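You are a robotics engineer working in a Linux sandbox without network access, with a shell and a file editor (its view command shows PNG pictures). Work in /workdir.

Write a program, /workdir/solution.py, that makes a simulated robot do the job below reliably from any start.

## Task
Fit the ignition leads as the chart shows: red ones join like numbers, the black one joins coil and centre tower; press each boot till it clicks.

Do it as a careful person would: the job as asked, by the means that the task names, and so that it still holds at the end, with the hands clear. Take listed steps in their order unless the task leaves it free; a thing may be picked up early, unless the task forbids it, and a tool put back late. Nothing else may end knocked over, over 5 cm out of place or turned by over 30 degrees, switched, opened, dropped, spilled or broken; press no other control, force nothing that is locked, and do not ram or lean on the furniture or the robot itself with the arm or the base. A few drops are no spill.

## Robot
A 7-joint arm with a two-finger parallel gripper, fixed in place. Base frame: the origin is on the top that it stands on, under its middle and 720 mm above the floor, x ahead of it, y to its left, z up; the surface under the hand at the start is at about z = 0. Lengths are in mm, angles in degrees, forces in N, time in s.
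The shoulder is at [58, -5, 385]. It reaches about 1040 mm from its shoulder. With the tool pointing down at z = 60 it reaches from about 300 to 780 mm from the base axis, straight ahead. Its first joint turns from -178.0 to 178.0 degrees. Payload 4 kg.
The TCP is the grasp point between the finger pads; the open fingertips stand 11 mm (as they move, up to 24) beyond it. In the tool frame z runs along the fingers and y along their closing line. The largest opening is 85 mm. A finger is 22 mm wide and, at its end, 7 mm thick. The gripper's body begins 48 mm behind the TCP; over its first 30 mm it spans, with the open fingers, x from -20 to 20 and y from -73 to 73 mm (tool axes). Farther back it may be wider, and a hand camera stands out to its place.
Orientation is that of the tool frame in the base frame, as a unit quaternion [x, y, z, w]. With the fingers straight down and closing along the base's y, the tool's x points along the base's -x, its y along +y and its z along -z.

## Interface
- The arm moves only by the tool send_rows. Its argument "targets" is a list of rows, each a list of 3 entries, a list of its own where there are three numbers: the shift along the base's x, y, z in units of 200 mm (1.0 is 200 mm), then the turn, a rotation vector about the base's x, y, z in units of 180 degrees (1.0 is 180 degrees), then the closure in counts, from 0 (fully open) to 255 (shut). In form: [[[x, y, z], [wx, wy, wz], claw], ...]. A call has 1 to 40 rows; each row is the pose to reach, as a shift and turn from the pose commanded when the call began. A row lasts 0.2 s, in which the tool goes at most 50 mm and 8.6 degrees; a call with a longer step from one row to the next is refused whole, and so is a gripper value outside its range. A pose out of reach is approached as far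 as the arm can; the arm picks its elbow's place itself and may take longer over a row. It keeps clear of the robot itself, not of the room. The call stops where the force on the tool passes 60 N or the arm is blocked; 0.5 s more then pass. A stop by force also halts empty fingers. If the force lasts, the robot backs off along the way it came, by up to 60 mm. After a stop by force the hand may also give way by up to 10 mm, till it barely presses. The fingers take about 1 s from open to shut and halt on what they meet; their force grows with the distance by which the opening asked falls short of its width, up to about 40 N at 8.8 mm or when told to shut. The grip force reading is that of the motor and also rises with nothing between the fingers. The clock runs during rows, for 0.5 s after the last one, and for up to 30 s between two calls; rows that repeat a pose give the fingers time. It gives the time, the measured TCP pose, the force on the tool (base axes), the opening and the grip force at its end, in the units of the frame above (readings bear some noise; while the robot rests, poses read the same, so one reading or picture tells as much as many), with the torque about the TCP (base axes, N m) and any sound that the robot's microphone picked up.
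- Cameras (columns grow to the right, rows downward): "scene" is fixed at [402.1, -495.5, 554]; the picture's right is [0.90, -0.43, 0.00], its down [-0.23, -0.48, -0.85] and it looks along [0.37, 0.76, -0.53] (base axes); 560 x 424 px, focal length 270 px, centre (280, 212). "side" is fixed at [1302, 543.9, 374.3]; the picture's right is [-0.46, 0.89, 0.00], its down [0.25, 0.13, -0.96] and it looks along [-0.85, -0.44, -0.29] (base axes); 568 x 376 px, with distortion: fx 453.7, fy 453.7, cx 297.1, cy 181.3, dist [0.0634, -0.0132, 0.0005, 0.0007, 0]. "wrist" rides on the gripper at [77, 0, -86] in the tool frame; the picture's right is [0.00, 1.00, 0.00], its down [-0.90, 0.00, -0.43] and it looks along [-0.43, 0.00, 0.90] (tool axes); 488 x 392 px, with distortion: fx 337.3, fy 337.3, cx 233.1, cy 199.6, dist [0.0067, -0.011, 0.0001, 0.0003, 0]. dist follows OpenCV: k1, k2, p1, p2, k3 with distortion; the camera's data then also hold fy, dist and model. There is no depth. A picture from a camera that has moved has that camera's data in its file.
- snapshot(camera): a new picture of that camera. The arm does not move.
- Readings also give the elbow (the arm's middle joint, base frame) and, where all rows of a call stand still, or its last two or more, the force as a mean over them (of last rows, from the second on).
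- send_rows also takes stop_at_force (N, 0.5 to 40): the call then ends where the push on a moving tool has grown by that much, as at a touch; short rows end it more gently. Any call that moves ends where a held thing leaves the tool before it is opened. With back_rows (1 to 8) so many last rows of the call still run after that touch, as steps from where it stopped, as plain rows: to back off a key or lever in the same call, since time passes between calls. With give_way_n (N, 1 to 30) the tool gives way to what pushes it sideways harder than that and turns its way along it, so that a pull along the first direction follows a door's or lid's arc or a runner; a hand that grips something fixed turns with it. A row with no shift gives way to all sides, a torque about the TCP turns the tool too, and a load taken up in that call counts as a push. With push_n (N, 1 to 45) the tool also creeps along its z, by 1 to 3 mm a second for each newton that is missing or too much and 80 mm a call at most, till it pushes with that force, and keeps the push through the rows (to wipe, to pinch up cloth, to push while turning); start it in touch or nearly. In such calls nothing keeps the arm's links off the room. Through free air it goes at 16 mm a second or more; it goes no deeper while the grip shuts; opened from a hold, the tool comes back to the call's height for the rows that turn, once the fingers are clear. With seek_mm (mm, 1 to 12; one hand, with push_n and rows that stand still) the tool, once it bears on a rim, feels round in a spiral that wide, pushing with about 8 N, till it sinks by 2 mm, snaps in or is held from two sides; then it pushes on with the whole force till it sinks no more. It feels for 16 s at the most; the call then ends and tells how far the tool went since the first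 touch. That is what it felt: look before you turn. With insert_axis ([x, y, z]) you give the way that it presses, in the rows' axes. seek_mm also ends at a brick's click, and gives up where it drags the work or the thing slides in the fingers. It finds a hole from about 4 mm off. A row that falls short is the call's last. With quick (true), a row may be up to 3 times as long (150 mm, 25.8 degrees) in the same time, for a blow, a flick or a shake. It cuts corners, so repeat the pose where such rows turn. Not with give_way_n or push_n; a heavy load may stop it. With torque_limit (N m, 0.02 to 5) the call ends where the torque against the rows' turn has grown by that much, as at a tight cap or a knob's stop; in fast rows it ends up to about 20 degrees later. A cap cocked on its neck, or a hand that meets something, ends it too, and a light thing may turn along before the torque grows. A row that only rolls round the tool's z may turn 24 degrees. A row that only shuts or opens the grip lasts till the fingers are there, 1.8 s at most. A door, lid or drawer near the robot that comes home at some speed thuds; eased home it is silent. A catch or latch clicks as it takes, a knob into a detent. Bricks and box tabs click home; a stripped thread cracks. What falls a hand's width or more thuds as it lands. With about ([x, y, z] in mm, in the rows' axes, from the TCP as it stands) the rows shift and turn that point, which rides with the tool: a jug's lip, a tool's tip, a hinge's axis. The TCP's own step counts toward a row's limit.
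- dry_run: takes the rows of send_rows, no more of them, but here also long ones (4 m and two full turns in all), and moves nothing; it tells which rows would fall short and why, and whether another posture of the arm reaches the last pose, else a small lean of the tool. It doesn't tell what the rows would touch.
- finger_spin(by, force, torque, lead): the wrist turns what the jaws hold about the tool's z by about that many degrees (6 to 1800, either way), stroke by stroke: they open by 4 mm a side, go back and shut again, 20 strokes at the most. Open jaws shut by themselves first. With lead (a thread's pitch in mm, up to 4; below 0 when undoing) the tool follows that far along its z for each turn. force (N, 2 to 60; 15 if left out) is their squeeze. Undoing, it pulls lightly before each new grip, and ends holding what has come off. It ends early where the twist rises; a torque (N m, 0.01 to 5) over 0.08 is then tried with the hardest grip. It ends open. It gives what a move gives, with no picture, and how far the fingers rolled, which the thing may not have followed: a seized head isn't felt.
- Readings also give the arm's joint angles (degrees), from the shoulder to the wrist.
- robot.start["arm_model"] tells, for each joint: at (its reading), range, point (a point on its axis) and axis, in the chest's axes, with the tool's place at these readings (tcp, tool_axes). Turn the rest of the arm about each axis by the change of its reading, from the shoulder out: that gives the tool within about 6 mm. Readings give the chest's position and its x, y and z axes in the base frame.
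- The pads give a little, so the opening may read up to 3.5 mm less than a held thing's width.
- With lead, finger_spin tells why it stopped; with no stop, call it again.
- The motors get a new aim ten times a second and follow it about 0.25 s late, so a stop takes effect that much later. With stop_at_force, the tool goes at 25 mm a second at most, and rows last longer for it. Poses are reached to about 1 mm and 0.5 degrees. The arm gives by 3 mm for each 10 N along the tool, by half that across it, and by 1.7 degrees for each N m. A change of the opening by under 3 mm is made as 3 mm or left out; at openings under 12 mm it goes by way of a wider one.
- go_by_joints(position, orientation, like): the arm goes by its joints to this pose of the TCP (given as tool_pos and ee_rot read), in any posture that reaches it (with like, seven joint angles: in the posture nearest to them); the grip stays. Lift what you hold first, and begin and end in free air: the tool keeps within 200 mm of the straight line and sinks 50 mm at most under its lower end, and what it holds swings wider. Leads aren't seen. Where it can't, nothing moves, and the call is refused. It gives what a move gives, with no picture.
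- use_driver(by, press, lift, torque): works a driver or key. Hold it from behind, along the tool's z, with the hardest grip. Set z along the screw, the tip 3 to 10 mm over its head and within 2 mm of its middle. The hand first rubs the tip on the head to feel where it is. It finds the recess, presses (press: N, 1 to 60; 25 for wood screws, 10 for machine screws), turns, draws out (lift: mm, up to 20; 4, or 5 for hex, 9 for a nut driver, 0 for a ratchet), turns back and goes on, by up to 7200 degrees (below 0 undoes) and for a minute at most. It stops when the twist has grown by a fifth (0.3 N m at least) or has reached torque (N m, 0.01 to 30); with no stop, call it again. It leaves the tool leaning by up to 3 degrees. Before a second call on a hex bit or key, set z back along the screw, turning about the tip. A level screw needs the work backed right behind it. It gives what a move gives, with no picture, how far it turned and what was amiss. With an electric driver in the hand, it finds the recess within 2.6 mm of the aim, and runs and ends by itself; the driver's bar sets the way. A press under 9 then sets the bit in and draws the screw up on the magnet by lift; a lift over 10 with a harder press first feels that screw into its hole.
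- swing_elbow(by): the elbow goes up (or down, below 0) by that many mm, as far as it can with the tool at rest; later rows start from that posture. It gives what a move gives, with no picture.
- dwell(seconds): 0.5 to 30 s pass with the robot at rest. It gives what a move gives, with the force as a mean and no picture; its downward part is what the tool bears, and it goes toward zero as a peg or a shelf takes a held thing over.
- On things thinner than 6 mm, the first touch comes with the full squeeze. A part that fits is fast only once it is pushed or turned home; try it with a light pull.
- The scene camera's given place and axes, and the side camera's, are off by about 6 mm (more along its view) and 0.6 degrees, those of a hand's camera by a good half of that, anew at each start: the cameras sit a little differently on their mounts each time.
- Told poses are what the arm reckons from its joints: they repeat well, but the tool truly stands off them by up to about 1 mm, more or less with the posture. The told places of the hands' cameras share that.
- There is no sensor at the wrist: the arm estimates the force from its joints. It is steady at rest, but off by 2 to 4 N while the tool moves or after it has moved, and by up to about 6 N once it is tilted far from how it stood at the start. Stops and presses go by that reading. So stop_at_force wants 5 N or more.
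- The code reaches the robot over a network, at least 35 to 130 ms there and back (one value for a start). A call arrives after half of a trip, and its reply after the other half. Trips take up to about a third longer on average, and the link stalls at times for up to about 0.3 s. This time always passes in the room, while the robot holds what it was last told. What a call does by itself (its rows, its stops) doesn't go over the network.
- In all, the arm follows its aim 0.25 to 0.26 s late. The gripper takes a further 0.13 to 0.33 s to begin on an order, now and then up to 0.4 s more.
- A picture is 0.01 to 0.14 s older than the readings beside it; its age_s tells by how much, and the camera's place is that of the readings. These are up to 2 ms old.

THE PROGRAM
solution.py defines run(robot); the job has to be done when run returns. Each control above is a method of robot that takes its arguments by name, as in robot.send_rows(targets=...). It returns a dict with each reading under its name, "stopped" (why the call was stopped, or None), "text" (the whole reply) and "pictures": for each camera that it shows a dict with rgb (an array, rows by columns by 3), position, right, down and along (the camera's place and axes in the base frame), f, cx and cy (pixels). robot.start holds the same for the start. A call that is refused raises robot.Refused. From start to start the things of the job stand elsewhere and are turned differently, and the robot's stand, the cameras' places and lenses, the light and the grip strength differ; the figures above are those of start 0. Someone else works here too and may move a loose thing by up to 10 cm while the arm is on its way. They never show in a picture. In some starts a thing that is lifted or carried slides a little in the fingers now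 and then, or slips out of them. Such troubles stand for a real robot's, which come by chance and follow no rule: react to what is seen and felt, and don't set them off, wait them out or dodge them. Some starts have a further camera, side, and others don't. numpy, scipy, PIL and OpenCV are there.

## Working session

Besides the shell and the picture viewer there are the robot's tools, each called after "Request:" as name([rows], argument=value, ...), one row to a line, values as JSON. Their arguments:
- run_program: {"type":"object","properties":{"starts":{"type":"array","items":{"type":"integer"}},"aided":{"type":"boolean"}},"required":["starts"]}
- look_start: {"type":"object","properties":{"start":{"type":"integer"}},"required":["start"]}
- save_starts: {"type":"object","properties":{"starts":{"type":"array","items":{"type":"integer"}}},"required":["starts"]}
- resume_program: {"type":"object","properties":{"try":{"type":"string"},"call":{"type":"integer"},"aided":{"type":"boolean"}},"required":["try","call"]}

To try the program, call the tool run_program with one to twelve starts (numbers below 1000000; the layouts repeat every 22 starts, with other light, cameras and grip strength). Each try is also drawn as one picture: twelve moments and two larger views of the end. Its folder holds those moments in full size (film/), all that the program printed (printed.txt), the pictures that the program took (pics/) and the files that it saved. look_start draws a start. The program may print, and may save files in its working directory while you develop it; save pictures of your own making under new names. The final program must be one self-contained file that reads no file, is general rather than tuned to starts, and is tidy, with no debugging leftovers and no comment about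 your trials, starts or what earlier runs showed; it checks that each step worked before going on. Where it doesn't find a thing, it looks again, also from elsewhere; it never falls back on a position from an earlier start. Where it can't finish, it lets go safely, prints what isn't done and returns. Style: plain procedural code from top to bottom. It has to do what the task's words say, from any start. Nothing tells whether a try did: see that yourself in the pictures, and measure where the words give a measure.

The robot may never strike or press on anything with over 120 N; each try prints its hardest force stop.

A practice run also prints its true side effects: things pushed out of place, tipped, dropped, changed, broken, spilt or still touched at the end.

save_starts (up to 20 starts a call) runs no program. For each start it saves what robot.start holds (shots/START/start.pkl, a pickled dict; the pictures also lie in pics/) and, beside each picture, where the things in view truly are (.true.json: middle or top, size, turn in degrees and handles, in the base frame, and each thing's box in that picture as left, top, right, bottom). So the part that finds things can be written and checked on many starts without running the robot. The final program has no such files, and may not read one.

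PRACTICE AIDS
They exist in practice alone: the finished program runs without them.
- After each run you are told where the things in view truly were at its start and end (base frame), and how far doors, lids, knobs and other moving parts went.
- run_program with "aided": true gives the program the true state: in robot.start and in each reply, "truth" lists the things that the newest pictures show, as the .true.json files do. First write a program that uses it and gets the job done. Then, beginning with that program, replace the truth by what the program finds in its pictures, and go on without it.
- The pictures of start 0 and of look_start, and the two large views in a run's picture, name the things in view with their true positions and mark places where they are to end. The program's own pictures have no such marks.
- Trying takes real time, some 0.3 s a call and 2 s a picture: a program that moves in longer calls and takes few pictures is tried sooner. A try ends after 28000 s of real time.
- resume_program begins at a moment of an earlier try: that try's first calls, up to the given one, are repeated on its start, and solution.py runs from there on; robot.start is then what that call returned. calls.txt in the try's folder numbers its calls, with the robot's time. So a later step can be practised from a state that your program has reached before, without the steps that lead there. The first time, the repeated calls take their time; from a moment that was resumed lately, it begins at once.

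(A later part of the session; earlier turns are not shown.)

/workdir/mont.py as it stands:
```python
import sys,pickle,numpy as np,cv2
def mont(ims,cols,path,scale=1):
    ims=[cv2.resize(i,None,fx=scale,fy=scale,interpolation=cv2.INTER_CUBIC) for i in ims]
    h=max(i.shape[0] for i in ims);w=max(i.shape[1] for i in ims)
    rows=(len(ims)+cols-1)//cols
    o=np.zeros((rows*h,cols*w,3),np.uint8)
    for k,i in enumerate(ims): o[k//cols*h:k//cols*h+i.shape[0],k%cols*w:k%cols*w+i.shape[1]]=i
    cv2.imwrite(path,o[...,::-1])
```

View /workdir/m_side.png

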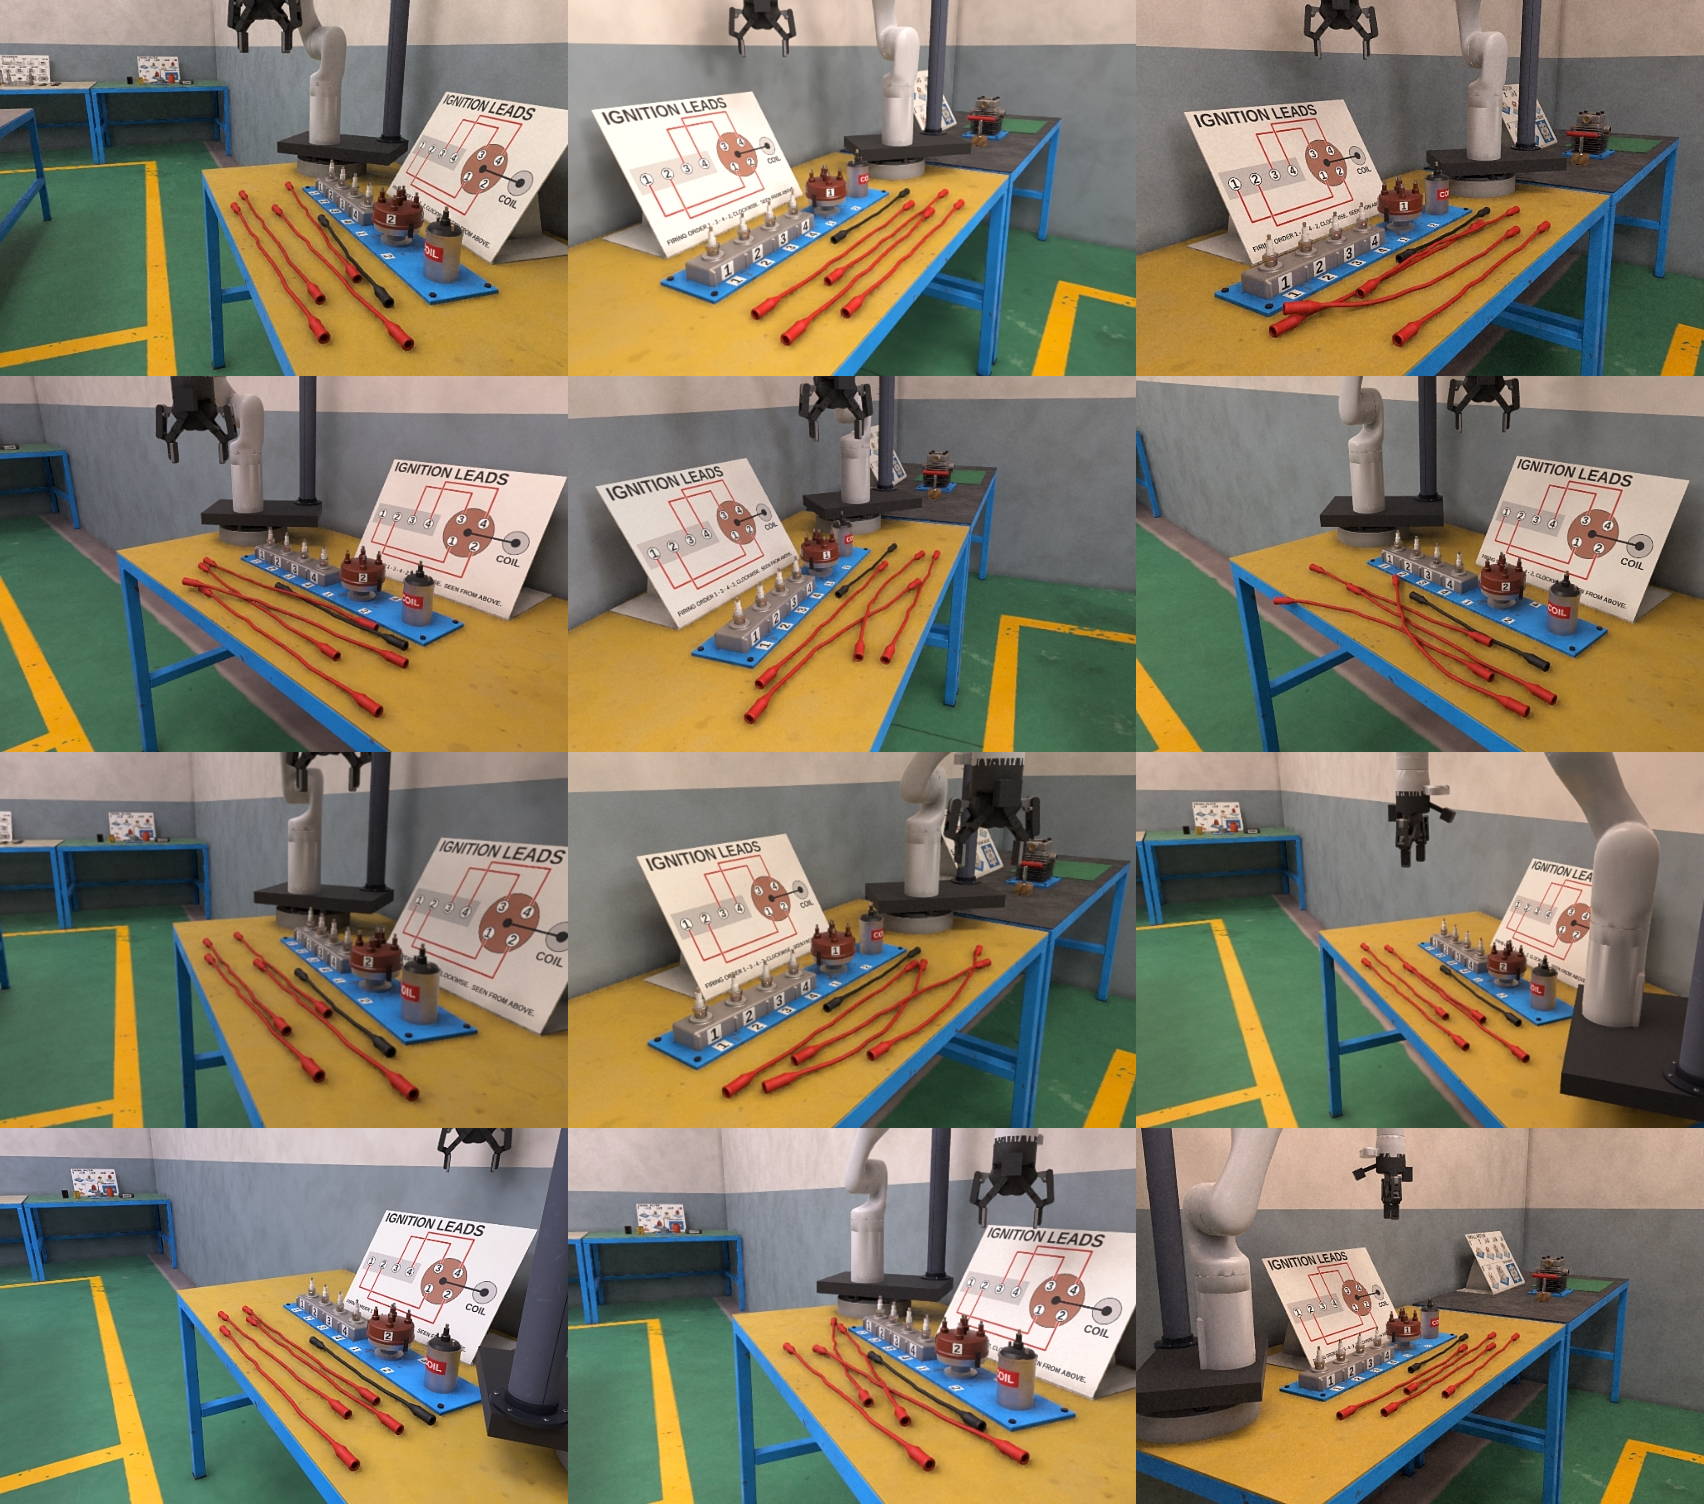

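```bash
cd /workdir; python3 -c "
from mont import *
ids=list(range(12,24))+[44,45]
S=[pickle.load(open(f'shots/{i}/start.pkl','rb')) for i in ids]
mont([s['pictures']['scene']['rgb'] for s in S],4,'m_scene.png')
mont([s['pictures']['wrist']['rgb'] for s in S],4,'m_wrist.png')
mont([s['pictures']['side']['rgb'] for s in S if 'side' in s['pictures']],3,'m_side.png')
import json,glob
for i in list(range(24))+[44,45]:
    s=pickle.load(open(f'shots/{i}/start.pkl','rb'))
    print(i,s['tool_pos'],s['joint angles'])
    seen={}
    for f in glob.glob(f'shots/{i}/pics/*.true.json'):
        for t in json.load(open(f))['things']:
            seen[(t['name'],tuple(t['centre']))]=t
    for k,t in seen.items():
        if 'boot' in k[0]: print('    ',k,t['yaw'],t['tilt'])
        elif 'ignition' in k[0]:
            c=np.array(t['corners']); print('  ',k[0],round(max(np.linalg.norm(c-c[0],axis=1))),t['top_z'])
        else: print('  OTHER',t)
" > truth.txt; grep -c . truth.txt; grep OTHER truth.txt | head; grep -v boot truth.txt | tr '\n' ' ' | sed 's/red ignition lead/R/g; s/black ignition lead/B/g' | fold -w 200; head -80 truth.txt
```

```text
431
  OTHER {'name': 'lead chart', 'centre': [261.0, -522.0, 133.0], 'size': [420.0, 193.0, 265.0], 'yaw': 136.0, 'tilt': 0, 'foot_top_z': [0.0, 265.0], 'box': [274, 149, 374, 245]}
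  OTHER {'name': 'lead chart', 'centre': [246.0, -480.0, 133.0], 'size': [420.0, 193.0, 265.0], 'yaw': 136.0, 'tilt': 0, 'foot_top_z': [0.0, 265.0], 'box': [54, 321, 315, 424]}
  OTHER {'name': 'lead chart', 'centre': [300.0, -474.0, 133.0], 'size': [420.0, 193.0, 265.0], 'yaw': 129.0, 'tilt': 0, 'foot_top_z': [0.0, 265.0], 'box': [438, 165, 560, 308]}
  OTHER {'name': 'lead chart', 'centre': [322.0, 513.0, 133.0], 'size': [420.0, 193.0, 265.0], 'yaw': 44.0, 'tilt': 0, 'foot_top_z': [0.0, 265.0], 'box': [251, 105, 325, 215]}
  OTHER {'name': 'lead chart', 'centre': [334.0, 509.0, 133.0], 'size': [420.0, 193.0, 265.0], 'yaw': 51.0, 'tilt': 0, 'foot_top_z': [0.0, 265.0], 'box': [232, 115, 323, 220]}
  OTHER {'name': 'lead chart', 'centre': [459.0, 312.0, 133.0], 'size': [420.0, 193.0, 265.0], 'yaw': -129.0, 'tilt': 0, 'foot_top_z': [0.0, 265.0], 'box': [151, 148, 293, 259]}
  OTHER {'name': 'lead chart', 'centre': [285.0, 456.0, 133.0], 'size': [420.0, 193.0, 265.0], 'yaw': 50.0, 'tilt': 0, 'foot_top_z': [0.0, 265.0], 'box': [32, 217, 137, 324]}
  OTHER {'name': 'lead chart', 'centre': [299.0, 417.0, 133.0], 'size': [420.0, 193.0, 265.0], 'yaw': 46.0, 'tilt': 0, 'foot_top_z': [0.0, 265.0], 'box': [208, 105, 272, 201]}
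  OTHER {'name': 'lead chart', 'centre': [497.0, -204.0, 133.0], 'size': [420.0, 193.0, 265.0], 'yaw': 177.0, 'tilt': 0, 'foot_top_z': [0.0, 265.0], 'box': [290, 118, 408, 217]}
  OTHER {'name': 'lead chart', 'centre': [337.0, 509.0, 133.0], 'size': [420.0, 193.0, 265.0], 'yaw': 38.0, 'tilt': 0, 'foot_top_z': [0.0, 265.0], 'box': [284, 132, 352, 209]}
0 [526.2, 77.3, 375.7] [-22.2, 33.3, -54.1, 80.6, 26.8, 79.4, 147.9]    R 460 9.0    R 460 9.0    R 460 9.0    R 460 9.0    B 270 9.0 1 [208.6, -385.0, 366.2] [-66.7, 16.4, 3.2, 94.6, -1.0, 69.0, -109
.9]    R 460 9.0    R 460 9.0    R 460 9.0    R 460 9.0    B 270 9.0   OTHER {'name': 'lead chart', 'centre': [261.0, -522.0, 133.0], 'size': [420.0, 193.0, 265.0], 'yaw': 136.0, 'tilt': 0, 'foot_top_
z': [0.0, 265.0], 'box': [274, 149, 374, 245]} 2 [262.7, -377.8, 371.0] [-59.2, 18.1, 3.7, 91.1, -1.3, 70.7, -116.9]    R 460 9.0    R 452 19.0    R 459 13.0    R 460 9.0    B 270 9.0   OTHER {'name':
 'lead chart', 'centre': [246.0, -480.0, 133.0], 'size': [420.0, 193.0, 265.0], 'yaw': 136.0, 'tilt': 0, 'foot_top_z': [0.0, 265.0], 'box': [54, 321, 315, 424]} 3 [543.4, 18.1, 312.8] [-32.0, 42.4, -6
2.1, 85.5, 38.1, 75.1, 146.3]    R 461 9.0    R 460 9.0    R 455 22.0    R 460 12.0    B 270 9.0 4 [490.2, -233.3, 352.0] [-10.2, 28.4, 29.5, 82.0, -14.2, 73.3, -139.1]    R 460 9.0    R 457 9.0    R 
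455 11.0    R 459 9.0    B 270 9.0   OTHER {'name': 'lead chart', 'centre': [300.0, -474.0, 133.0], 'size': [420.0, 193.0, 265.0], 'yaw': 129.0, 'tilt': 0, 'foot_top_z': [0.0, 265.0], 'box': [438, 165
, 560, 308]} 5 [353.9, 293.6, 364.1] [40.7, 17.1, -5.3, 94.2, 1.6, 68.8, 133.6]    R 443 12.0    R 454 9.0    R 460 9.0    R 461 9.0    B 270 9.0   OTHER {'name': 'lead chart', 'centre': [322.0, 513.0
, 133.0], 'size': [420.0, 193.0, 265.0], 'yaw': 44.0, 'tilt': 0, 'foot_top_z': [0.0, 265.0], 'box': [251, 105, 325, 215]} 6 [486.9, 242.1, 368.8] [12.8, 29.1, -27.3, 78.2, 13.3, 75.7, 139.6]    R 460 
9.0    R 460 9.0    R 460 9.0    R 460 9.0    B 270 9.0   OTHER {'name': 'lead chart', 'centre': [334.0, 509.0, 133.0], 'size': [420.0, 193.0, 265.0], 'yaw': 51.0, 'tilt': 0, 'foot_top_z': [0.0, 265.0
], 'box': [232, 115, 323, 220]} 7 [588.3, -46.4, 288.1] [20.9, 41.3, 47.7, 80.2, -30.8, 72.0, -150.9]    R 455 9.0    R 447 9.0    R 459 11.0    R 460 9.0    B 270 9.0 8 [504.2, -203.1, 325.3] [-3.2, 
30.3, 34.4, 85.5, -17.8, 69.6, -139.8]    R 459 9.0    R 460 9.0    R 460 9.0    R 460 9.0    B 269 9.0 9 [483.1, 249.2, 381.6] [14.7, 28.5, -26.0, 76.5, 12.4, 77.8, 139.5]    R 460 9.0    R 460 9.0  
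  R 461 9.0    R 460 9.0    B 270 9.0   OTHER {'name': 'lead chart', 'centre': [459.0, 312.0, 133.0], 'size': [420.0, 193.0, 265.0], 'yaw': -129.0, 'tilt': 0, 'foot_top_z': [0.0, 265.0], 'box': [151, 
148, 293, 259]} 10 [370.0, 398.2, 283.8] [45.4, 33.1, -10.6, 84.9, 6.5, 62.5, 122.8]    R 460 9.0    R 459 9.0    R 460 13.0    R 460 11.0    B 269 9.0   OTHER {'name': 'lead chart', 'centre': [285.0,
 456.0, 133.0], 'size': [420.0, 193.0, 265.0], 'yaw': 50.0, 'tilt': 0, 'foot_top_z': [0.0, 265.0], 'box': [32, 217, 137, 324]} 11 [435.4, 325.8, 371.3] [37.8, 27.4, -4.8, 77.1, 2.2, 75.5, 137.4]    R 
460 9.0    R 461 9.0    R 460 9.0    R 460 9.0    B 270 9.0   OTHER {'name': 'lead chart', 'centre': [299.0, 417.0, 133.0], 'size': [420.0, 193.0, 265.0], 'yaw': 46.0, 'tilt': 0, 'foot_top_z': [0.0, 2
65.0], 'box': [208, 105, 272, 201]} 12 [468.8, 274.4, 329.6] [19.4, 30.6, -23.2, 82.5, 12.3, 69.4, 136.0]    R 460 9.0    R 452 20.0    R 460 9.0    R 460 9.0    B 271 17.0 13 [530.4, -233.1, 290.1] [
-8.6, 36.6, 31.0, 80.9, -19.4, 67.7, -137.9]    R 460 9.0    R 460 9.0    R 461 9.0    R 460 9.0    B 270 9.0   OTHER {'name': 'lead chart', 'centre': [497.0, -204.0, 133.0], 'size': [420.0, 193.0, 26
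5.0], 'yaw': 177.0, 'tilt': 0, 'foot_top_z': [0.0, 265.0], 'box': [290, 118, 408, 217]} 14 [315.7, 436.2, 303.4] [54.5, 31.8, -8.0, 82.9, 4.7, 65.5, 116.8]    R 460 9.0    R 459 9.0    R 460 9.0    R 
460 9.0    B 270 9.0   OTHER {'name': 'lead chart', 'centre': [337.0, 509.0, 133.0], 'size': [420.0, 193.0, 265.0], 'yaw': 38.0, 'tilt': 0, 'foot_top_z': [0.0, 265.0], 'box': [284, 132, 352, 209]} 15 
[221.5, 402.8, 336.6] [63.1, 21.0, -6.7, 94.0, 2.7, 65.2, 109.5]    R 460 9.0    R 460 9.0    R 451 14.0    R 459 9.0    B 270 9.0   OTHER {'name': 'lead chart', 'centre': [282.0, 422.0, 133.0], 'size
': [420.0, 193.0, 265.0], 'yaw': 49.0, 'tilt': 0, 'foot_top_z': [0.0, 265.0], 'box': [65, 125, 189, 249]} 16 [308.2, 304.5, 301.6] [45.4, 18.4, -6.7, 105.2, 2.6, 56.5, 126.8]    R 460 9.0    R 460 9.0
    R 460 9.0    R 460 9.0    B 270 9.0   OTHER {'name': 'lead chart', 'centre': [349.0, 479.0, 133.0], 'size': [420.0, 193.0, 265.0], 'yaw': 45.0, 'tilt': 0, 'foot_top_z': [0.0, 265.0], 'box': [100, 
206, 183, 299]} 17 [541.2, -50.8, 316.7] [25.3, 34.6, 52.1, 87.8, -28.2, 71.5, -149.0]    R 458 9.0    R 460 12.0    R 458 9.0    R 460 8.0    B 270 9.0 18 [310.9, -338.6, 385.5] [-50.8, 16.6, 3.8, 90
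.5, -1.1, 72.9, -125.2]    R 460 9.0    R 460 9.0    R 460 9.0    R 458 21.0    B 270 9.0   OTHER {'name': 'lead chart', 'centre': [336.0, -466.0, 133.0], 'size': [420.0, 193.0, 265.0], 'yaw': 134.0, 
'tilt': 0, 'foot_top_z': [0.0, 265.0], 'box': [291, 178, 370, 282]} 19 [179.8, -475.3, 315.5] [-75.6, 28.8, 0.5, 85.2, -0.1, 66.0, -103.9]    R 460 9.0    R 460 9.0    R 459 10.0    R 458 9.0    B 270
 9.0   OTHER {'name': 'lead chart', 'centre': [208.0, -532.0, 133.0], 'size': [420.0, 193.0, 265.0], 'yaw': 133.0, 'tilt': 0, 'foot_top_z': [0.0, 265.0], 'box': [206, 147, 317, 244]} 20 [450.0, 142.8,
 295.2] [-11.2, 28.2, -45.1, 100.9, 22.7, 60.4, 138.1]    R 415 20.0    R 456 22.0    R 460 9.0    R 460 9.0    B 270 9.0 21 [433.3, 273.7, 393.2] [23.6, 23.2, -18.9, 81.0, 7.5, 77.0, 137.2]    R 458 
13.0    R 460 9.0    R 460 9.0    R 460 9.0    B 270 9.0 22 [543.1, -21.9, 344.5] [26.2, 31.4, 47.3, 84.7, -23.4, 74.2, -156.7]    R 460 9.0    R 460 9.0    R 460 9.0    R 460 9.0    B 270 9.0 23 [549
.0, -134.4, 294.4] [11.2, 37.4, 45.8, 84.8, -27.6, 69.6, -141.7]    R 460 9.0    R 460 9.0    R 460 9.0    R 460 9.0    B 270 9.0 44 [460.9, 188.3, 307.7] [-0.9, 28.9, -38.8, 94.5, 19.7, 63.6, 136.8] 
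   R 460 9.0    R 460 9.0    R 460 9.0    R 460 9.0    B 270 9.0   OTHER {'name': 'lead chart', 'centre': [254.0, 439.0, 133.0], 'size': [420.0, 193.0, 265.0], 'yaw': 42.0, 'tilt': 0, 'foot_top_z': [0
.0, 265.0], 'box': [233, 129, 347, 232]} 45 [542.1, 39.3, 359.9] [-25.7, 35.5, -53.4, 80.2, 28.4, 78.3, 151.8]    R 460 9.0    R 460 9.0    R 460 9.0    R 460 9.0    B 270 9.0 0 [526.2, 77.3, 375.7] [-22.2, 33.3, -54.1, 80.6, 26.8, 79.4, 147.9]
   red ignition lead 460 9.0
     ('red lead boot', (459.0, -50.0, 8.0)) 137.0 90
     ('red lead boot', (802.0, 319.0, 8.0)) 137.0 90
   red ignition lead 460 9.0
     ('red lead boot', (370.0, -88.0, 8.0)) 136.0 90
     ('red lead boot', (719.0, 276.0, 8.0)) 136.0 90
   red ignition lead 460 9.0
     ('red lead boot', (427.0, 45.0, 8.0)) 138.0 90
     ('red lead boot', (765.0, 420.0, 8.0)) 138.0 90
   red ignition lead 460 9.0
     ('red lead boot', (245.0, -20.0, 8.0)) 130.0 90
     ('red lead boot', (630.0, 305.0, 8.0)) 130.0 90
   black ignition lead 270 9.0
     ('black lead boot', (439.0, 169.0, 8.0)) 130.0 90
     ('black lead boot', (678.0, 372.0, 8.0)) 130.0 90
1 [208.6, -385.0, 366.2] [-66.7, 16.4, 3.2, 94.6, -1.0, 69.0, -109.9]
   red ignition lead 460 9.0
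     ('red lead boot', (734.0, -311.0, 8.0)) -135.0 90
     ('red lead boot', (378.0, 46.0, 8.0)) -135.0 90
   red ignition lead 460 9.0
     ('red lead boot', (771.0, -401.0, 8.0)) -134.0 90
     ('red lead boot', (411.0, -49.0, 8.0)) -134.0 90
   red ignition lead 460 9.0
     ('red lead boot', (638.0, -317.0, 8.0)) -136.0 90
     ('red lead boot', (288.0, 46.0, 8.0)) -136.0 90
   red ignition lead 460 9.0
     ('red lead boot', (701.0, -437.0, 8.0)) -136.0 90
     ('red lead boot', (350.0, -75.0, 8.0)) -136.0 90
   black ignition lead 270 9.0
     ('black lead boot', (480.0, -273.0, 8.0)) -135.0 90
     ('black lead boot', (257.0, -52.0, 8.0)) -135.0 90
  OTHER {'name': 'lead chart', 'centre': [261.0, -522.0, 133.0], 'size': [420.0, 193.0, 265.0], 'yaw': 136.0, 'tilt': 0, 'foot_top_z': [0.0, 265.0], 'box': [274, 149, 374, 245]}
2 [262.7, -377.8, 371.0] [-59.2, 18.1, 3.7, 91.1, -1.3, 70.7, -116.9]
   red ignition lead 460 9.0
     ('red lead boot', (757.0, -327.0, 8.0)) -134.0 90
     ('red lead boot', (397.0, 26.0, 8.0)) -134.0 90
   red ignition lead 452 19.0
     ('red lead boot', (684.0, -464.0, 23.0)) -142.0 98
     ('red lead boot', (414.0, -51.0, 8.0)) -137.0 90
   red ignition lead 459 13.0
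     ('red lead boot', (611.0, -366.0, 9.0)) 52.0 89
     ('red lead boot', (271.0, 4.0, 8.0)) -140.0 90
   red ignition lead 460 9.0
     ('red lead boot', (700.0, -482.0, 8.0)) -138.0 90
     ('red lead boot', (358.0, -112.0, 8.0)) -137.0 90
   black ignition lead 270 9.0
     ('black lead boot', (489.0, -285.0, 8.0)) -134.0 90
     ('black lead boot', (263.0, -66.0, 8.0)) -134.0 90
  OTHER {'name': 'lead chart', 'centre': [246.0, -480.0, 133.0], 'size': [420.0, 193.0, 265.0], 'yaw': 136.0, 'tilt': 0, 'foot_top_z': [0.0, 265.0], 'box': [54, 321, 315, 424]}
3 [543.4, 18.1, 312.8] [-32.0, 42.4, -62.1, 85.5, 38.1, 75.1, 146.3]
   red ignition lead 461 9.0
     ('red lead boot', (475.0, -11.0, 8.0)) 134.0 90
     ('red lead boot', (841.0, 335.0, 8.0)) 133.0 90
   red ignition lead 460 9.0
     ('red lead boot', (328.0, -60.0, 8.0)) 130.0 90
     ('red lead boot', (705.0, 275.0, 8.0)) 132.0 90
   red ignition lead 455 22.0
     ('red lead boot', (462.0, -44.0, 22.0)) 165.0 91
     ('red lead boot', (717.0, 384.0, 8.0)) 140.0 90
   red ignition lead 460 12.0
     ('red lead boot', (291.0, -56.0, 10.0)) 133.0 94
     ('red lead boot', (599.0, 342.0, 9.0)) -39.0 90
   black ignition lead 270 9.0
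     ('black lead boot', (443.0, 162.0, 8.0)) 137.0 90
     ('black lead boot', (660.0, 390.0, 8.0)) 137.0 90
4 [490.2, -233.3, 352.0] [-10.2, 28.4, 29.5, 82.0, -14.2, 73.3, -139.1]
   red ignition lead 460 9.0
     ('red lead boot', (761.0, -256.0, 8.0)) -133.0 90
     ('red lead boot', (395.0, 90.0, 8.0)) -133.0 90
   red ignition lead 457 9.0
     ('red lead boot', (805.0, -491.0, 9.0)) -134.0 90
     ('red lead boot', (537.0, -69.0, 9.0)) -150.0 90
   red ignition lead 455 11.0
     ('red lead boot', (731.0, -298.0, 9.0)) -126.0 87
     ('red lead boot', (374.0, 48.0, 8.0)) -147.0 90
   red ignition lead 459 9.0
     ('red lead boot', (736.0, -460.0, 8.0)) -139.0 90
     ('red lead boot', (403.0, -81.0, 8.0)) -139.0 90
   black ignition lead 270 9.0
```

View /workdir/m_side.png

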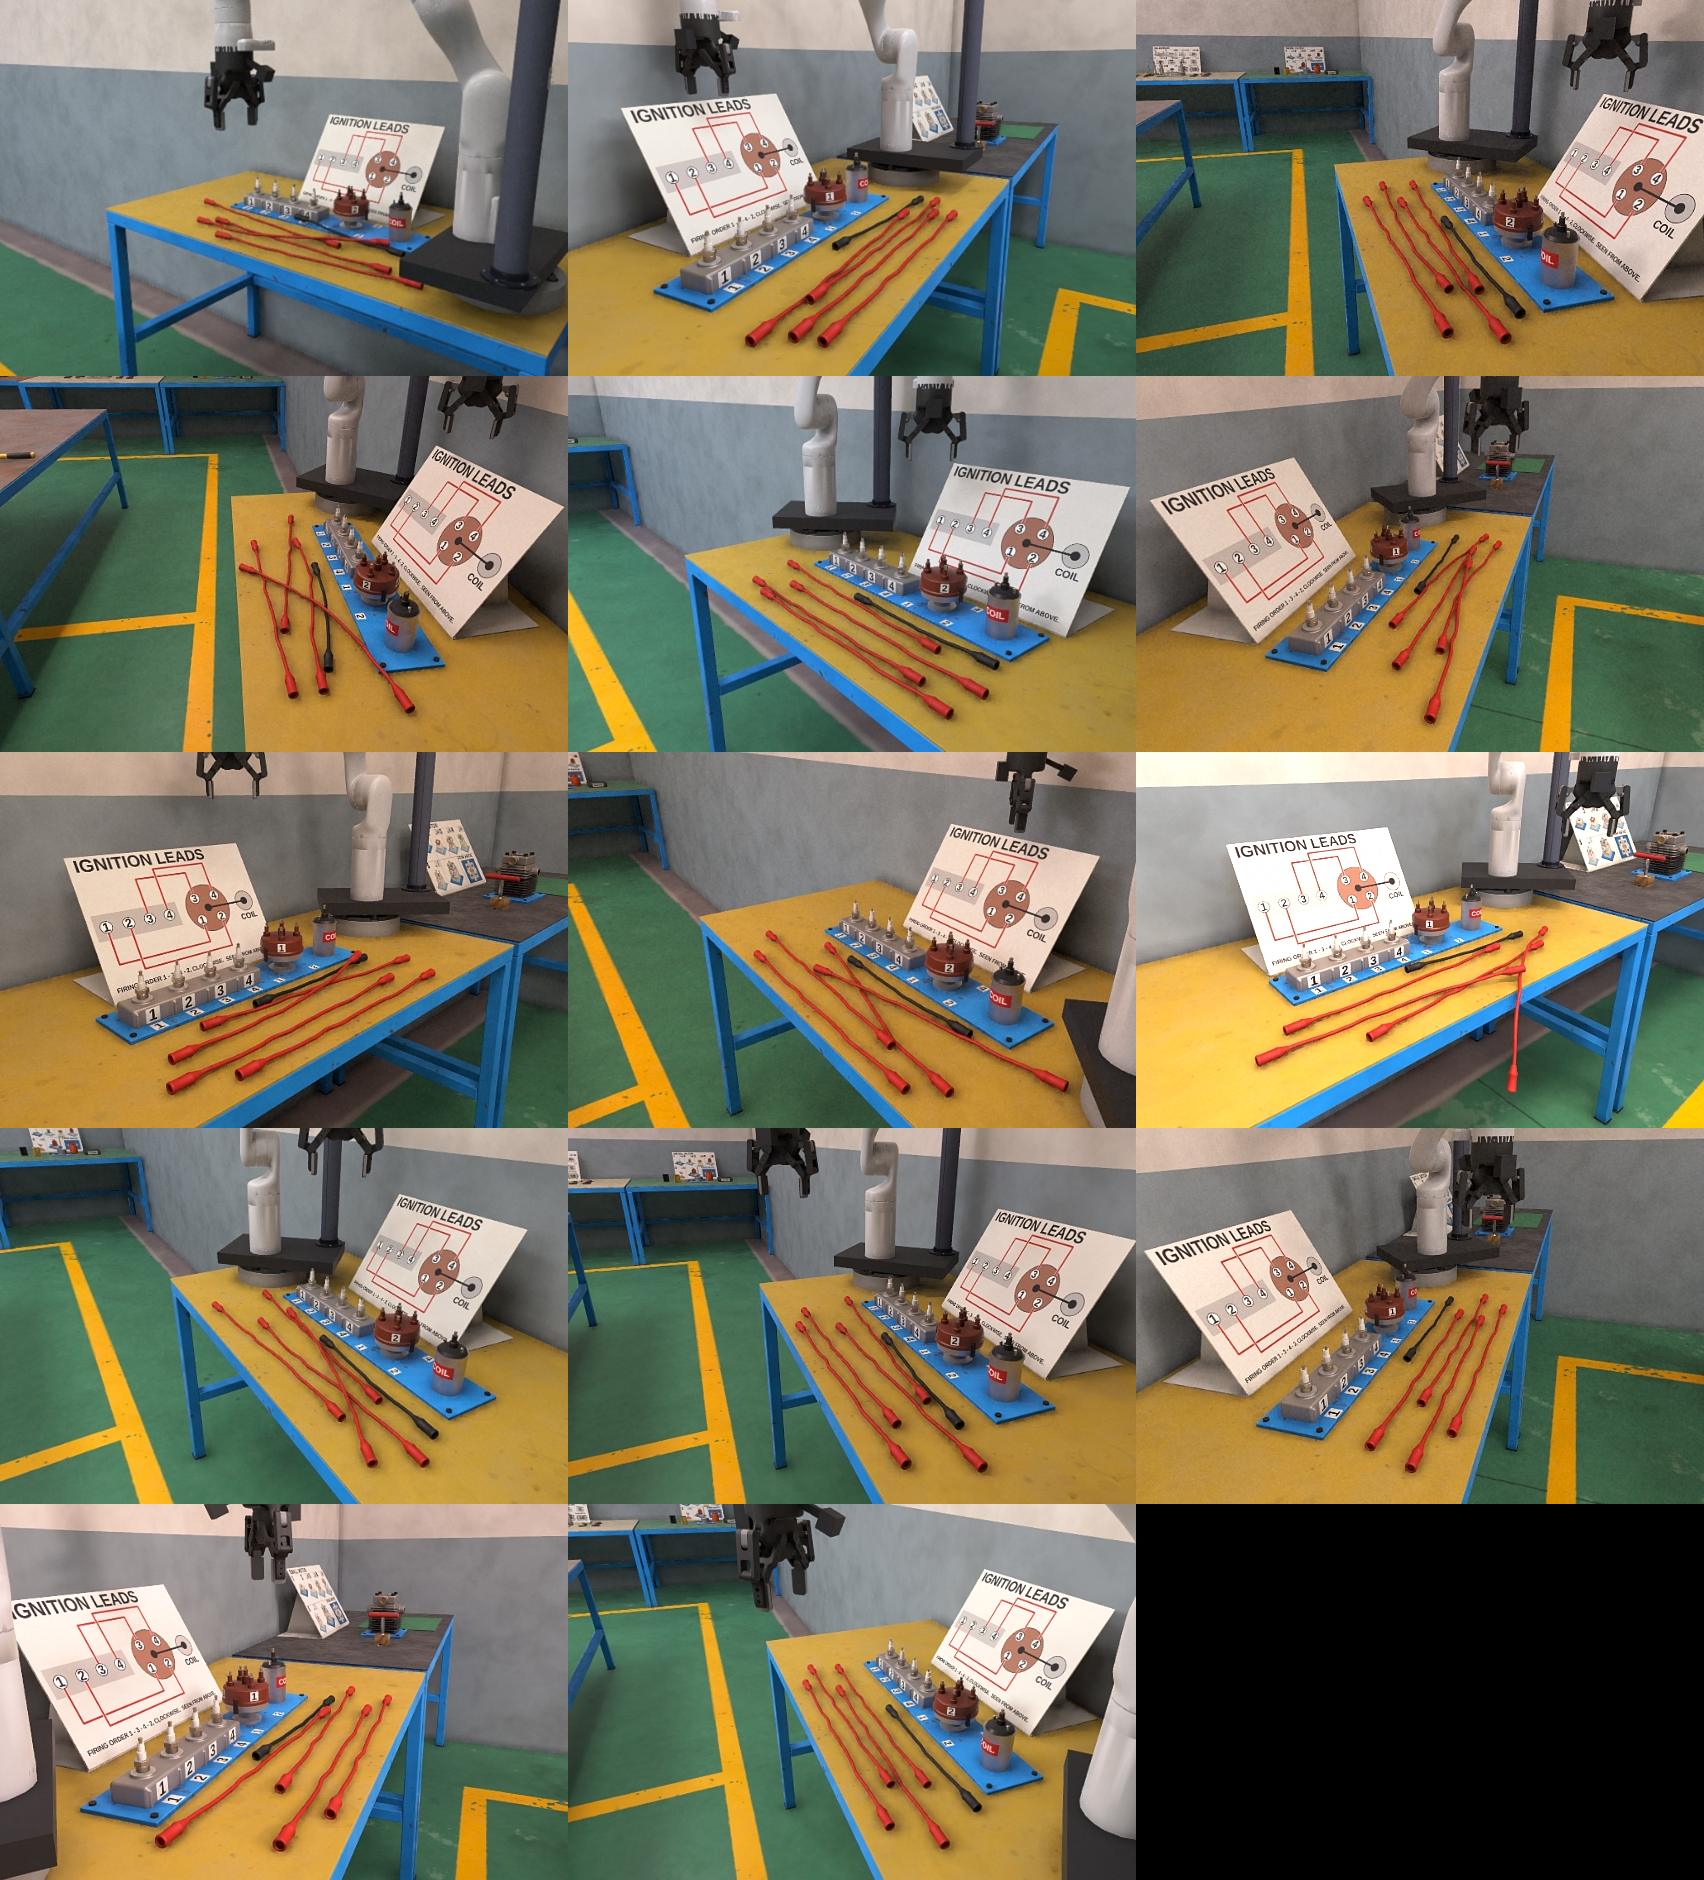

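```bash
cd /workdir; cat > solution.py <<'E'
import numpy as np, pickle, time
from scipy.spatial.transform import Rotation as Rot, Slerp
CAM_P=np.array([77.,0,-86]); s,c=0.4316,0.9021
CAM_R=np.array([[0,1,0],[-c,0,-s],[-s,0,c]]).T
def unit(v): v=np.asarray(v,float); return v/np.linalg.norm(v)
def run(robot):
    log=[]
    st=robot.start
    P=np.array(st['tool_pos']); R=Rot.from_quat(st['ee_rot'])
    print(dir(robot))
    def move(p,r,g=0):
        nonlocal P,R
        rv=(r*R.inv()).as_rotvec()
        n=int(max(1,np.ceil(np.linalg.norm(p-P)/45),np.ceil(np.degrees(np.linalg.norm(rv))/8)))
        rows=[[list((p-P)*k/n/200),list(rv*k/n/np.pi),g] for k in range(1,n+1)]
        rows.append(rows[-1])
        t=time.time()
        d=robot.dry_run(targets=rows); print('DRY',d['text'],list(d.keys()))
        o=robot.send_rows(targets=rows)
        print(o['text'],list(o['pictures'].keys()),time.time()-t, 'want',p)
        P,R=p,r
        return o
    def view(eye,at,down):
        z=unit(np.array(at)-np.array(eye,float)); x=unit(np.cross(down,z)); y=np.cross(z,x)
        Rt=np.array([x,y,z]).T@CAM_R.T
        move(np.array(eye)-Rt@CAM_P,Rot.from_matrix(Rt))
        t=time.time()
        o=robot.snapshot(camera='wrist')
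        print('snap',time.time()-t,list(o.keys()))
        log.append({k:(dict(v) if k=='pictures' else v) for k,v in o.items()})
    u=unit([np.cos(np.radians(43)),np.sin(np.radians(43)),0]); v=np.cross([0,0,1],u)
    cap=np.array([500,345,0.]); Z=np.array([0,0,1.])
    view(cap-60*u-80*v+560*Z,cap-80*u-80*v,v)
    view(cap-220*u-40*v+400*Z,cap-220*u+60*Z,u)
    view(cap-100*u-40*v+380*Z,cap-100*u+60*Z,u)
    view(cap-20*u-20*v+340*Z,cap+20*u+60*Z,u)
    view(cap-60*u-140*v+260*Z,cap+80*Z,v)
    view(cap+40*u-140*v+260*Z,cap+90*u+80*Z,v)
    view(cap-220*u-150*v+250*Z,cap-190*u+60*Z,v)
    view(cap-160*u-200*v+170*Z,cap-160*u+80*Z,Z)
    view(cap-20*u-190*v+160*Z,cap+30*u+90*Z,Z)
    for cam in ('side','scene'):
        o=robot.snapshot(camera=cam); log.append({k:(dict(v) if k=='pictures' else v) for k,v in o.items()})
    pickle.dump(log,open('log.pkl','wb'))
E
```

```text
(no output)
```

Request:
run_program(starts=[0], aided=true)

```text
start 0: the program ran to its end; ended at 20 s after 29 calls; force stops 0; side effects: none; picture: runs/003_start0/film.png
truly, at the start (base frame, mm): red ignition lead middle [631.0, 135.0, 4.0]; red lead boot middle [459.0, -50.0, 8.0], turned 137.0 degrees; red lead boot middle [802.0, 319.0, 8.0], turned 137.0 degrees; red ignition lead middle [544.0, 94.0, 4.0]; red lead boot middle [370.0, -88.0, 8.0], turned 136.0 degrees; red lead boot middle [719.0, 276.0, 8.0], turned 136.0 degrees; red ignition lead middle [596.0, 233.0, 4.0]; red lead boot middle [427.0, 45.0, 8.0], turned 138.0 degrees; red lead boot middle [765.0, 420.0, 8.0], turned 138.0 degrees; red ignition lead middle [438.0, 142.0, 4.0]; red lead boot middle [245.0, -20.0, 8.0], turned 130.0 degrees; red lead boot middle [630.0, 305.0, 8.0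], turned 130.0 degrees; black ignition lead middle [559.0, 271.0, 5.0]; black lead boot middle [439.0, 169.0, 8.0], turned 130.0 degrees; black lead boot middle [678.0, 372.0, 8.0], turned 130.0 degrees
truly, at the end (base frame, mm): red ignition lead middle [631.0, 135.0, 4.0]; red lead boot middle [459.0, -50.0, 8.0], turned 137.0 degrees; red lead boot middle [802.0, 319.0, 8.0], turned 137.0 degrees; red ignition lead middle [544.0, 94.0, 4.0]; red lead boot middle [370.0, -88.0, 8.0], turned 136.0 degrees; red lead boot middle [719.0, 276.0, 8.0], turned 136.0 degrees; red ignition lead middle [596.0, 233.0, 4.0]; red lead boot middle [427.0, 45.0, 8.0], turned 138.0 degrees; red lead boot middle [765.0, 420.0, 8.0], turned 138.0 degrees; red ignition lead middle [438.0, 142.0, 4.0]; red lead boot middle [245.0, -20.0, 8.0], turned 130.0 degrees; red lead boot middle [630.0, 305.0, 8.0], turned 130.0 degrees; black ignition lead middle [559.0, 271.0, 5.0]; black lead boot middle [439.0, 169.0, 8.0], turned 130.0 degrees; black lead boot middle [678.0, 372.0, 8.0], turned 130.0 degrees; lead chart middle [254.0, 439.0, 133.0], turned 42.0 degrees
sition: [0.0, -0.0, 384.8]
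chest axes: [[1.0, 0.0, 0.0], [0.0, 1.0, 0.0], [0.0, 0.0, 1.0]] [] 0.3077881336212158 want [575.32118725 350.06732492 193.24758901]
snap 0.26333117485046387 ['stopped', 'text', 'taken', 'truth', 'pictures']
DRY every row is in reach ['stopped', 'text', 'every row is in reach', 'truth', 'pictures']
time_s: 16.6
tool_pos: [341.2, 5.5, 146.9]
ee_rot: [-0.49, 0.845, 0.211, -0.018]
contact_force: [0.4, 0.5, -1.0]
moment: [-0.14, 0.0, 0.09]
width: 85.3
grasp_force: 0.0
joint angles: [-56.2, 102.9, -110.0, 120.0, 69.4, 101.3, 172.3]
elbow: [276.9, -350.0, 296.0]
joints allow a turn about the tool's z of: [360.0, -10.0]
chest position: [0.0, -0.0, 384.8]
chest axes: [[1.0, -0.0001, 0.0], [0.0001, 1.0, 0.0], [0.0, 0.0, 1.0]] [] 0.4841015338897705 want [385.23185412 160.92746197 183.33075677]
snap 0.2774991989135742 ['stopped', 'text', 'taken', 'truth', 'pictures']
DRY would fall short: row 2, 3, 4, 5 (row 2: joint 6, 7 at its end (1 is at the shoulder); short by 4.0 mm and 1.0 degrees; another posture of the arm reaches the last pose) ['stopped', 'text', 'would fall short', 'truth', 'pictures']
time_s: 17.9
tool_pos: [366.6, 11.9, 134.1]
ee_rot: [-0.472, 0.823, 0.306, -0.074]
contact_force: [0.1, -0.6, -2.1]
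moment: [0.16, 0.12, 0.0]
width: 85.3
grasp_force: 0.1
joint angles: [-48.3, 116.5, -120.8, 104.5, 70.0, 117.3, 175.5]
elbow: [300.9, -293.2, 202.0]
out of reach, approached as far as the arm can: row 2 (row 2: joint 6, 7 at its end (1 is at the shoulder); short by 4.0 mm and 1.0 degrees)
joints allow a turn about the tool's z of: [360.0, 0.0]
chest position: [0.0, -0.0, 384.8]
chest axes: [[1.0, 0.0, 0.0], [0.0, 1.0, 0.0], [0.0, 0.0, 1.0]] [] 0.32117342948913574 want [441.41268737 173.22253117 154.02121107]
snap 0.27078962326049805 ['stopped', 'text', 'taken', 'truth', 'pictures']
DRY every row is in reach ['stopped', 'text', 'every row is in reach', 'truth', 'pictures']
time_s: 19.7
tool_pos: [485.9, 132.8, 133.1]
ee_rot: [-0.359, 0.865, 0.348, -0.043]
contact_force: [-0.1, -0.7, -0.8]
moment: [0.06, -0.18, -0.07]
width: 85.3
grasp_force: 0.1
joint angles: [-36.2, 108.8, -111.7, 87.9, 71.3, 95.6, 171.6]
elbow: [375.0, -247.9, 255.1]
joints allow a turn about the tool's z of: [360.0, 0.0]
chest position: [0.0, -0.0, 384.8]
chest axes: [[1.0, 0.0001, 0.0], [-0.0001, 1.0, 0.0], [0.0, 0.0, 1.0]] [] 0.40830039978027344 want [560.39508701 293.91197127 153.2762051 ]
snap 0.3223755359649658 ['stopped', 'text', 'taken', 'truth', 'pictures']
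```

```bash
cd /workdir; ls runs/003_start0 runs/003_start0/*/ | head -80; grep -E "DRY|joint angles|out of reach" runs/003_start0/printed.txt | cut -c1-200; head -1 runs/003_start0/printed.txt; python3 -c "
from mont import *
L=pickle.load(open('runs/003_start0/log.pkl','rb'))
print(L[0]['text'],L[0]['taken'])
mont([list(l['pictures'].values())[0]['rgb'] for l in L[:9]],3,'m.png',1.3)
"
```

```text
runs/003_start0:
calls.txt
film
film.png
log.pkl
pics
printed.txt
solution.py

runs/003_start0/film/:
00_0s.png
01_0s.png
02_6s.png
03_6s.png
04_13s.png
05_13s.png
06_20s.png
07_20s.png
08_20s.png
09_20s.png
10_20s.png
11_20s.png

runs/003_start0/pics/:
000_scene.json
000_scene.png
000_side.json
000_side.png
000_wrist.json
000_wrist.png
003_wrist.json
003_wrist.png
007_wrist.json
007_wrist.png
010_wrist.json
010_wrist.png
013_wrist.json
013_wrist.png
017_wrist.json
017_wrist.png
020_wrist.json
020_wrist.png
023_wrist.json
023_wrist.png
026_wrist.json
026_wrist.png
030_wrist.json
030_wrist.png
031_side.json
031_side.png
032_scene.json
032_scene.png
DRY would fall short: row 9, 10, 11, 12, 13, 14, 15, 16, 17, 18 (row 9: joint 6, 7 at its end (1 is at the shoulder); short by 10.0 mm and 7.0 degrees; another posture of the arm reaches the last pose
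joint angles: [-4.7, 55.6, -93.7, 69.8, 64.8, 117.5, 175.2]
out of reach, approached as far as the arm can: row 9 (row 9: joint 6, 7 at its end (1 is at the shoulder); short by 10.0 mm and 7.0 degrees)
DRY every row is in reach ['stopped', 'text', 'every row is in reach', 'truth', 'pictures']
joint angles: [-28.7, 52.0, -72.1, 99.7, 36.3, 78.5, 100.2]
DRY every row is in reach ['stopped', 'text', 'every row is in reach', 'truth', 'pictures']
joint angles: [-12.0, 60.4, -65.6, 78.1, 38.5, 84.4, 101.7]
DRY every row is in reach ['stopped', 'text', 'every row is in reach', 'truth', 'pictures']
joint angles: [-3.6, 64.8, -63.5, 70.3, 44.6, 77.2, 99.8]
DRY would fall short: row 13, 14 (row 13: joint 7 at its end (1 is at the shoulder); short by 6.0 mm and 8.0 degrees; another posture of the arm reaches the last pose) ['stopped', 'text', 'would fall 
joint angles: [-21.9, 105.2, -120.2, 90.0, 87.8, 101.7, 175.4]
out of reach, approached as far as the arm can: row 13 (row 13: joint 7 at its end (1 is at the shoulder); short by 6.0 mm and 8.0 degrees)
DRY would fall short: row 1, 2, 3, 4 (row 1: joint 7 at its end (1 is at the shoulder); short by 26.0 mm and 1.0 degrees; another posture of the arm reaches the last pose) ['stopped', 'text', 'would f
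joint angles: [-17.2, 110.0, -129.8, 89.0, 94.5, 109.9, 175.6]
out of reach, approached as far as the arm can: row 1 (row 1: joint 7 at its end (1 is at the shoulder); short by 26.0 mm and 1.0 degrees)
DRY every row is in reach ['stopped', 'text', 'every row is in reach', 'truth', 'pictures']
joint angles: [-56.2, 102.9, -110.0, 120.0, 69.4, 101.3, 172.3]
DRY would fall short: row 2, 3, 4, 5 (row 2: joint 6, 7 at its end (1 is at the shoulder); short by 4.0 mm and 1.0 degrees; another posture of the arm reaches the last pose) ['stopped', 'text', 'would
joint angles: [-48.3, 116.5, -120.8, 104.5, 70.0, 117.3, 175.5]
out of reach, approached as far as the arm can: row 2 (row 2: joint 6, 7 at its end (1 is at the shoulder); short by 4.0 mm and 1.0 degrees)
DRY every row is in reach ['stopped', 'text', 'every row is in reach', 'truth', 'pictures']
joint angles: [-36.2, 108.8, -111.7, 87.9, 71.3, 95.6, 171.6]
['Refused', '__class__', '__delattr__', '__dict__', '__dir__', '__doc__', '__eq__', '__firstlineno__', '__format__', '__ge__', '__getattr__', '__getattribute__', '__getstate__', '__gt__', '__hash__', '__init__', '__init_subclass__', '__le__', '__lt__', '__module__', '__ne__', '__new__', '__reduce__', '__reduce_ex__', '__repr__', '__setattr__', '__sizeof__', '__static_attributes__', '__str__', '__subclasshook__', '__weakref__', '_answer', '_n', 'start']
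taken 
```

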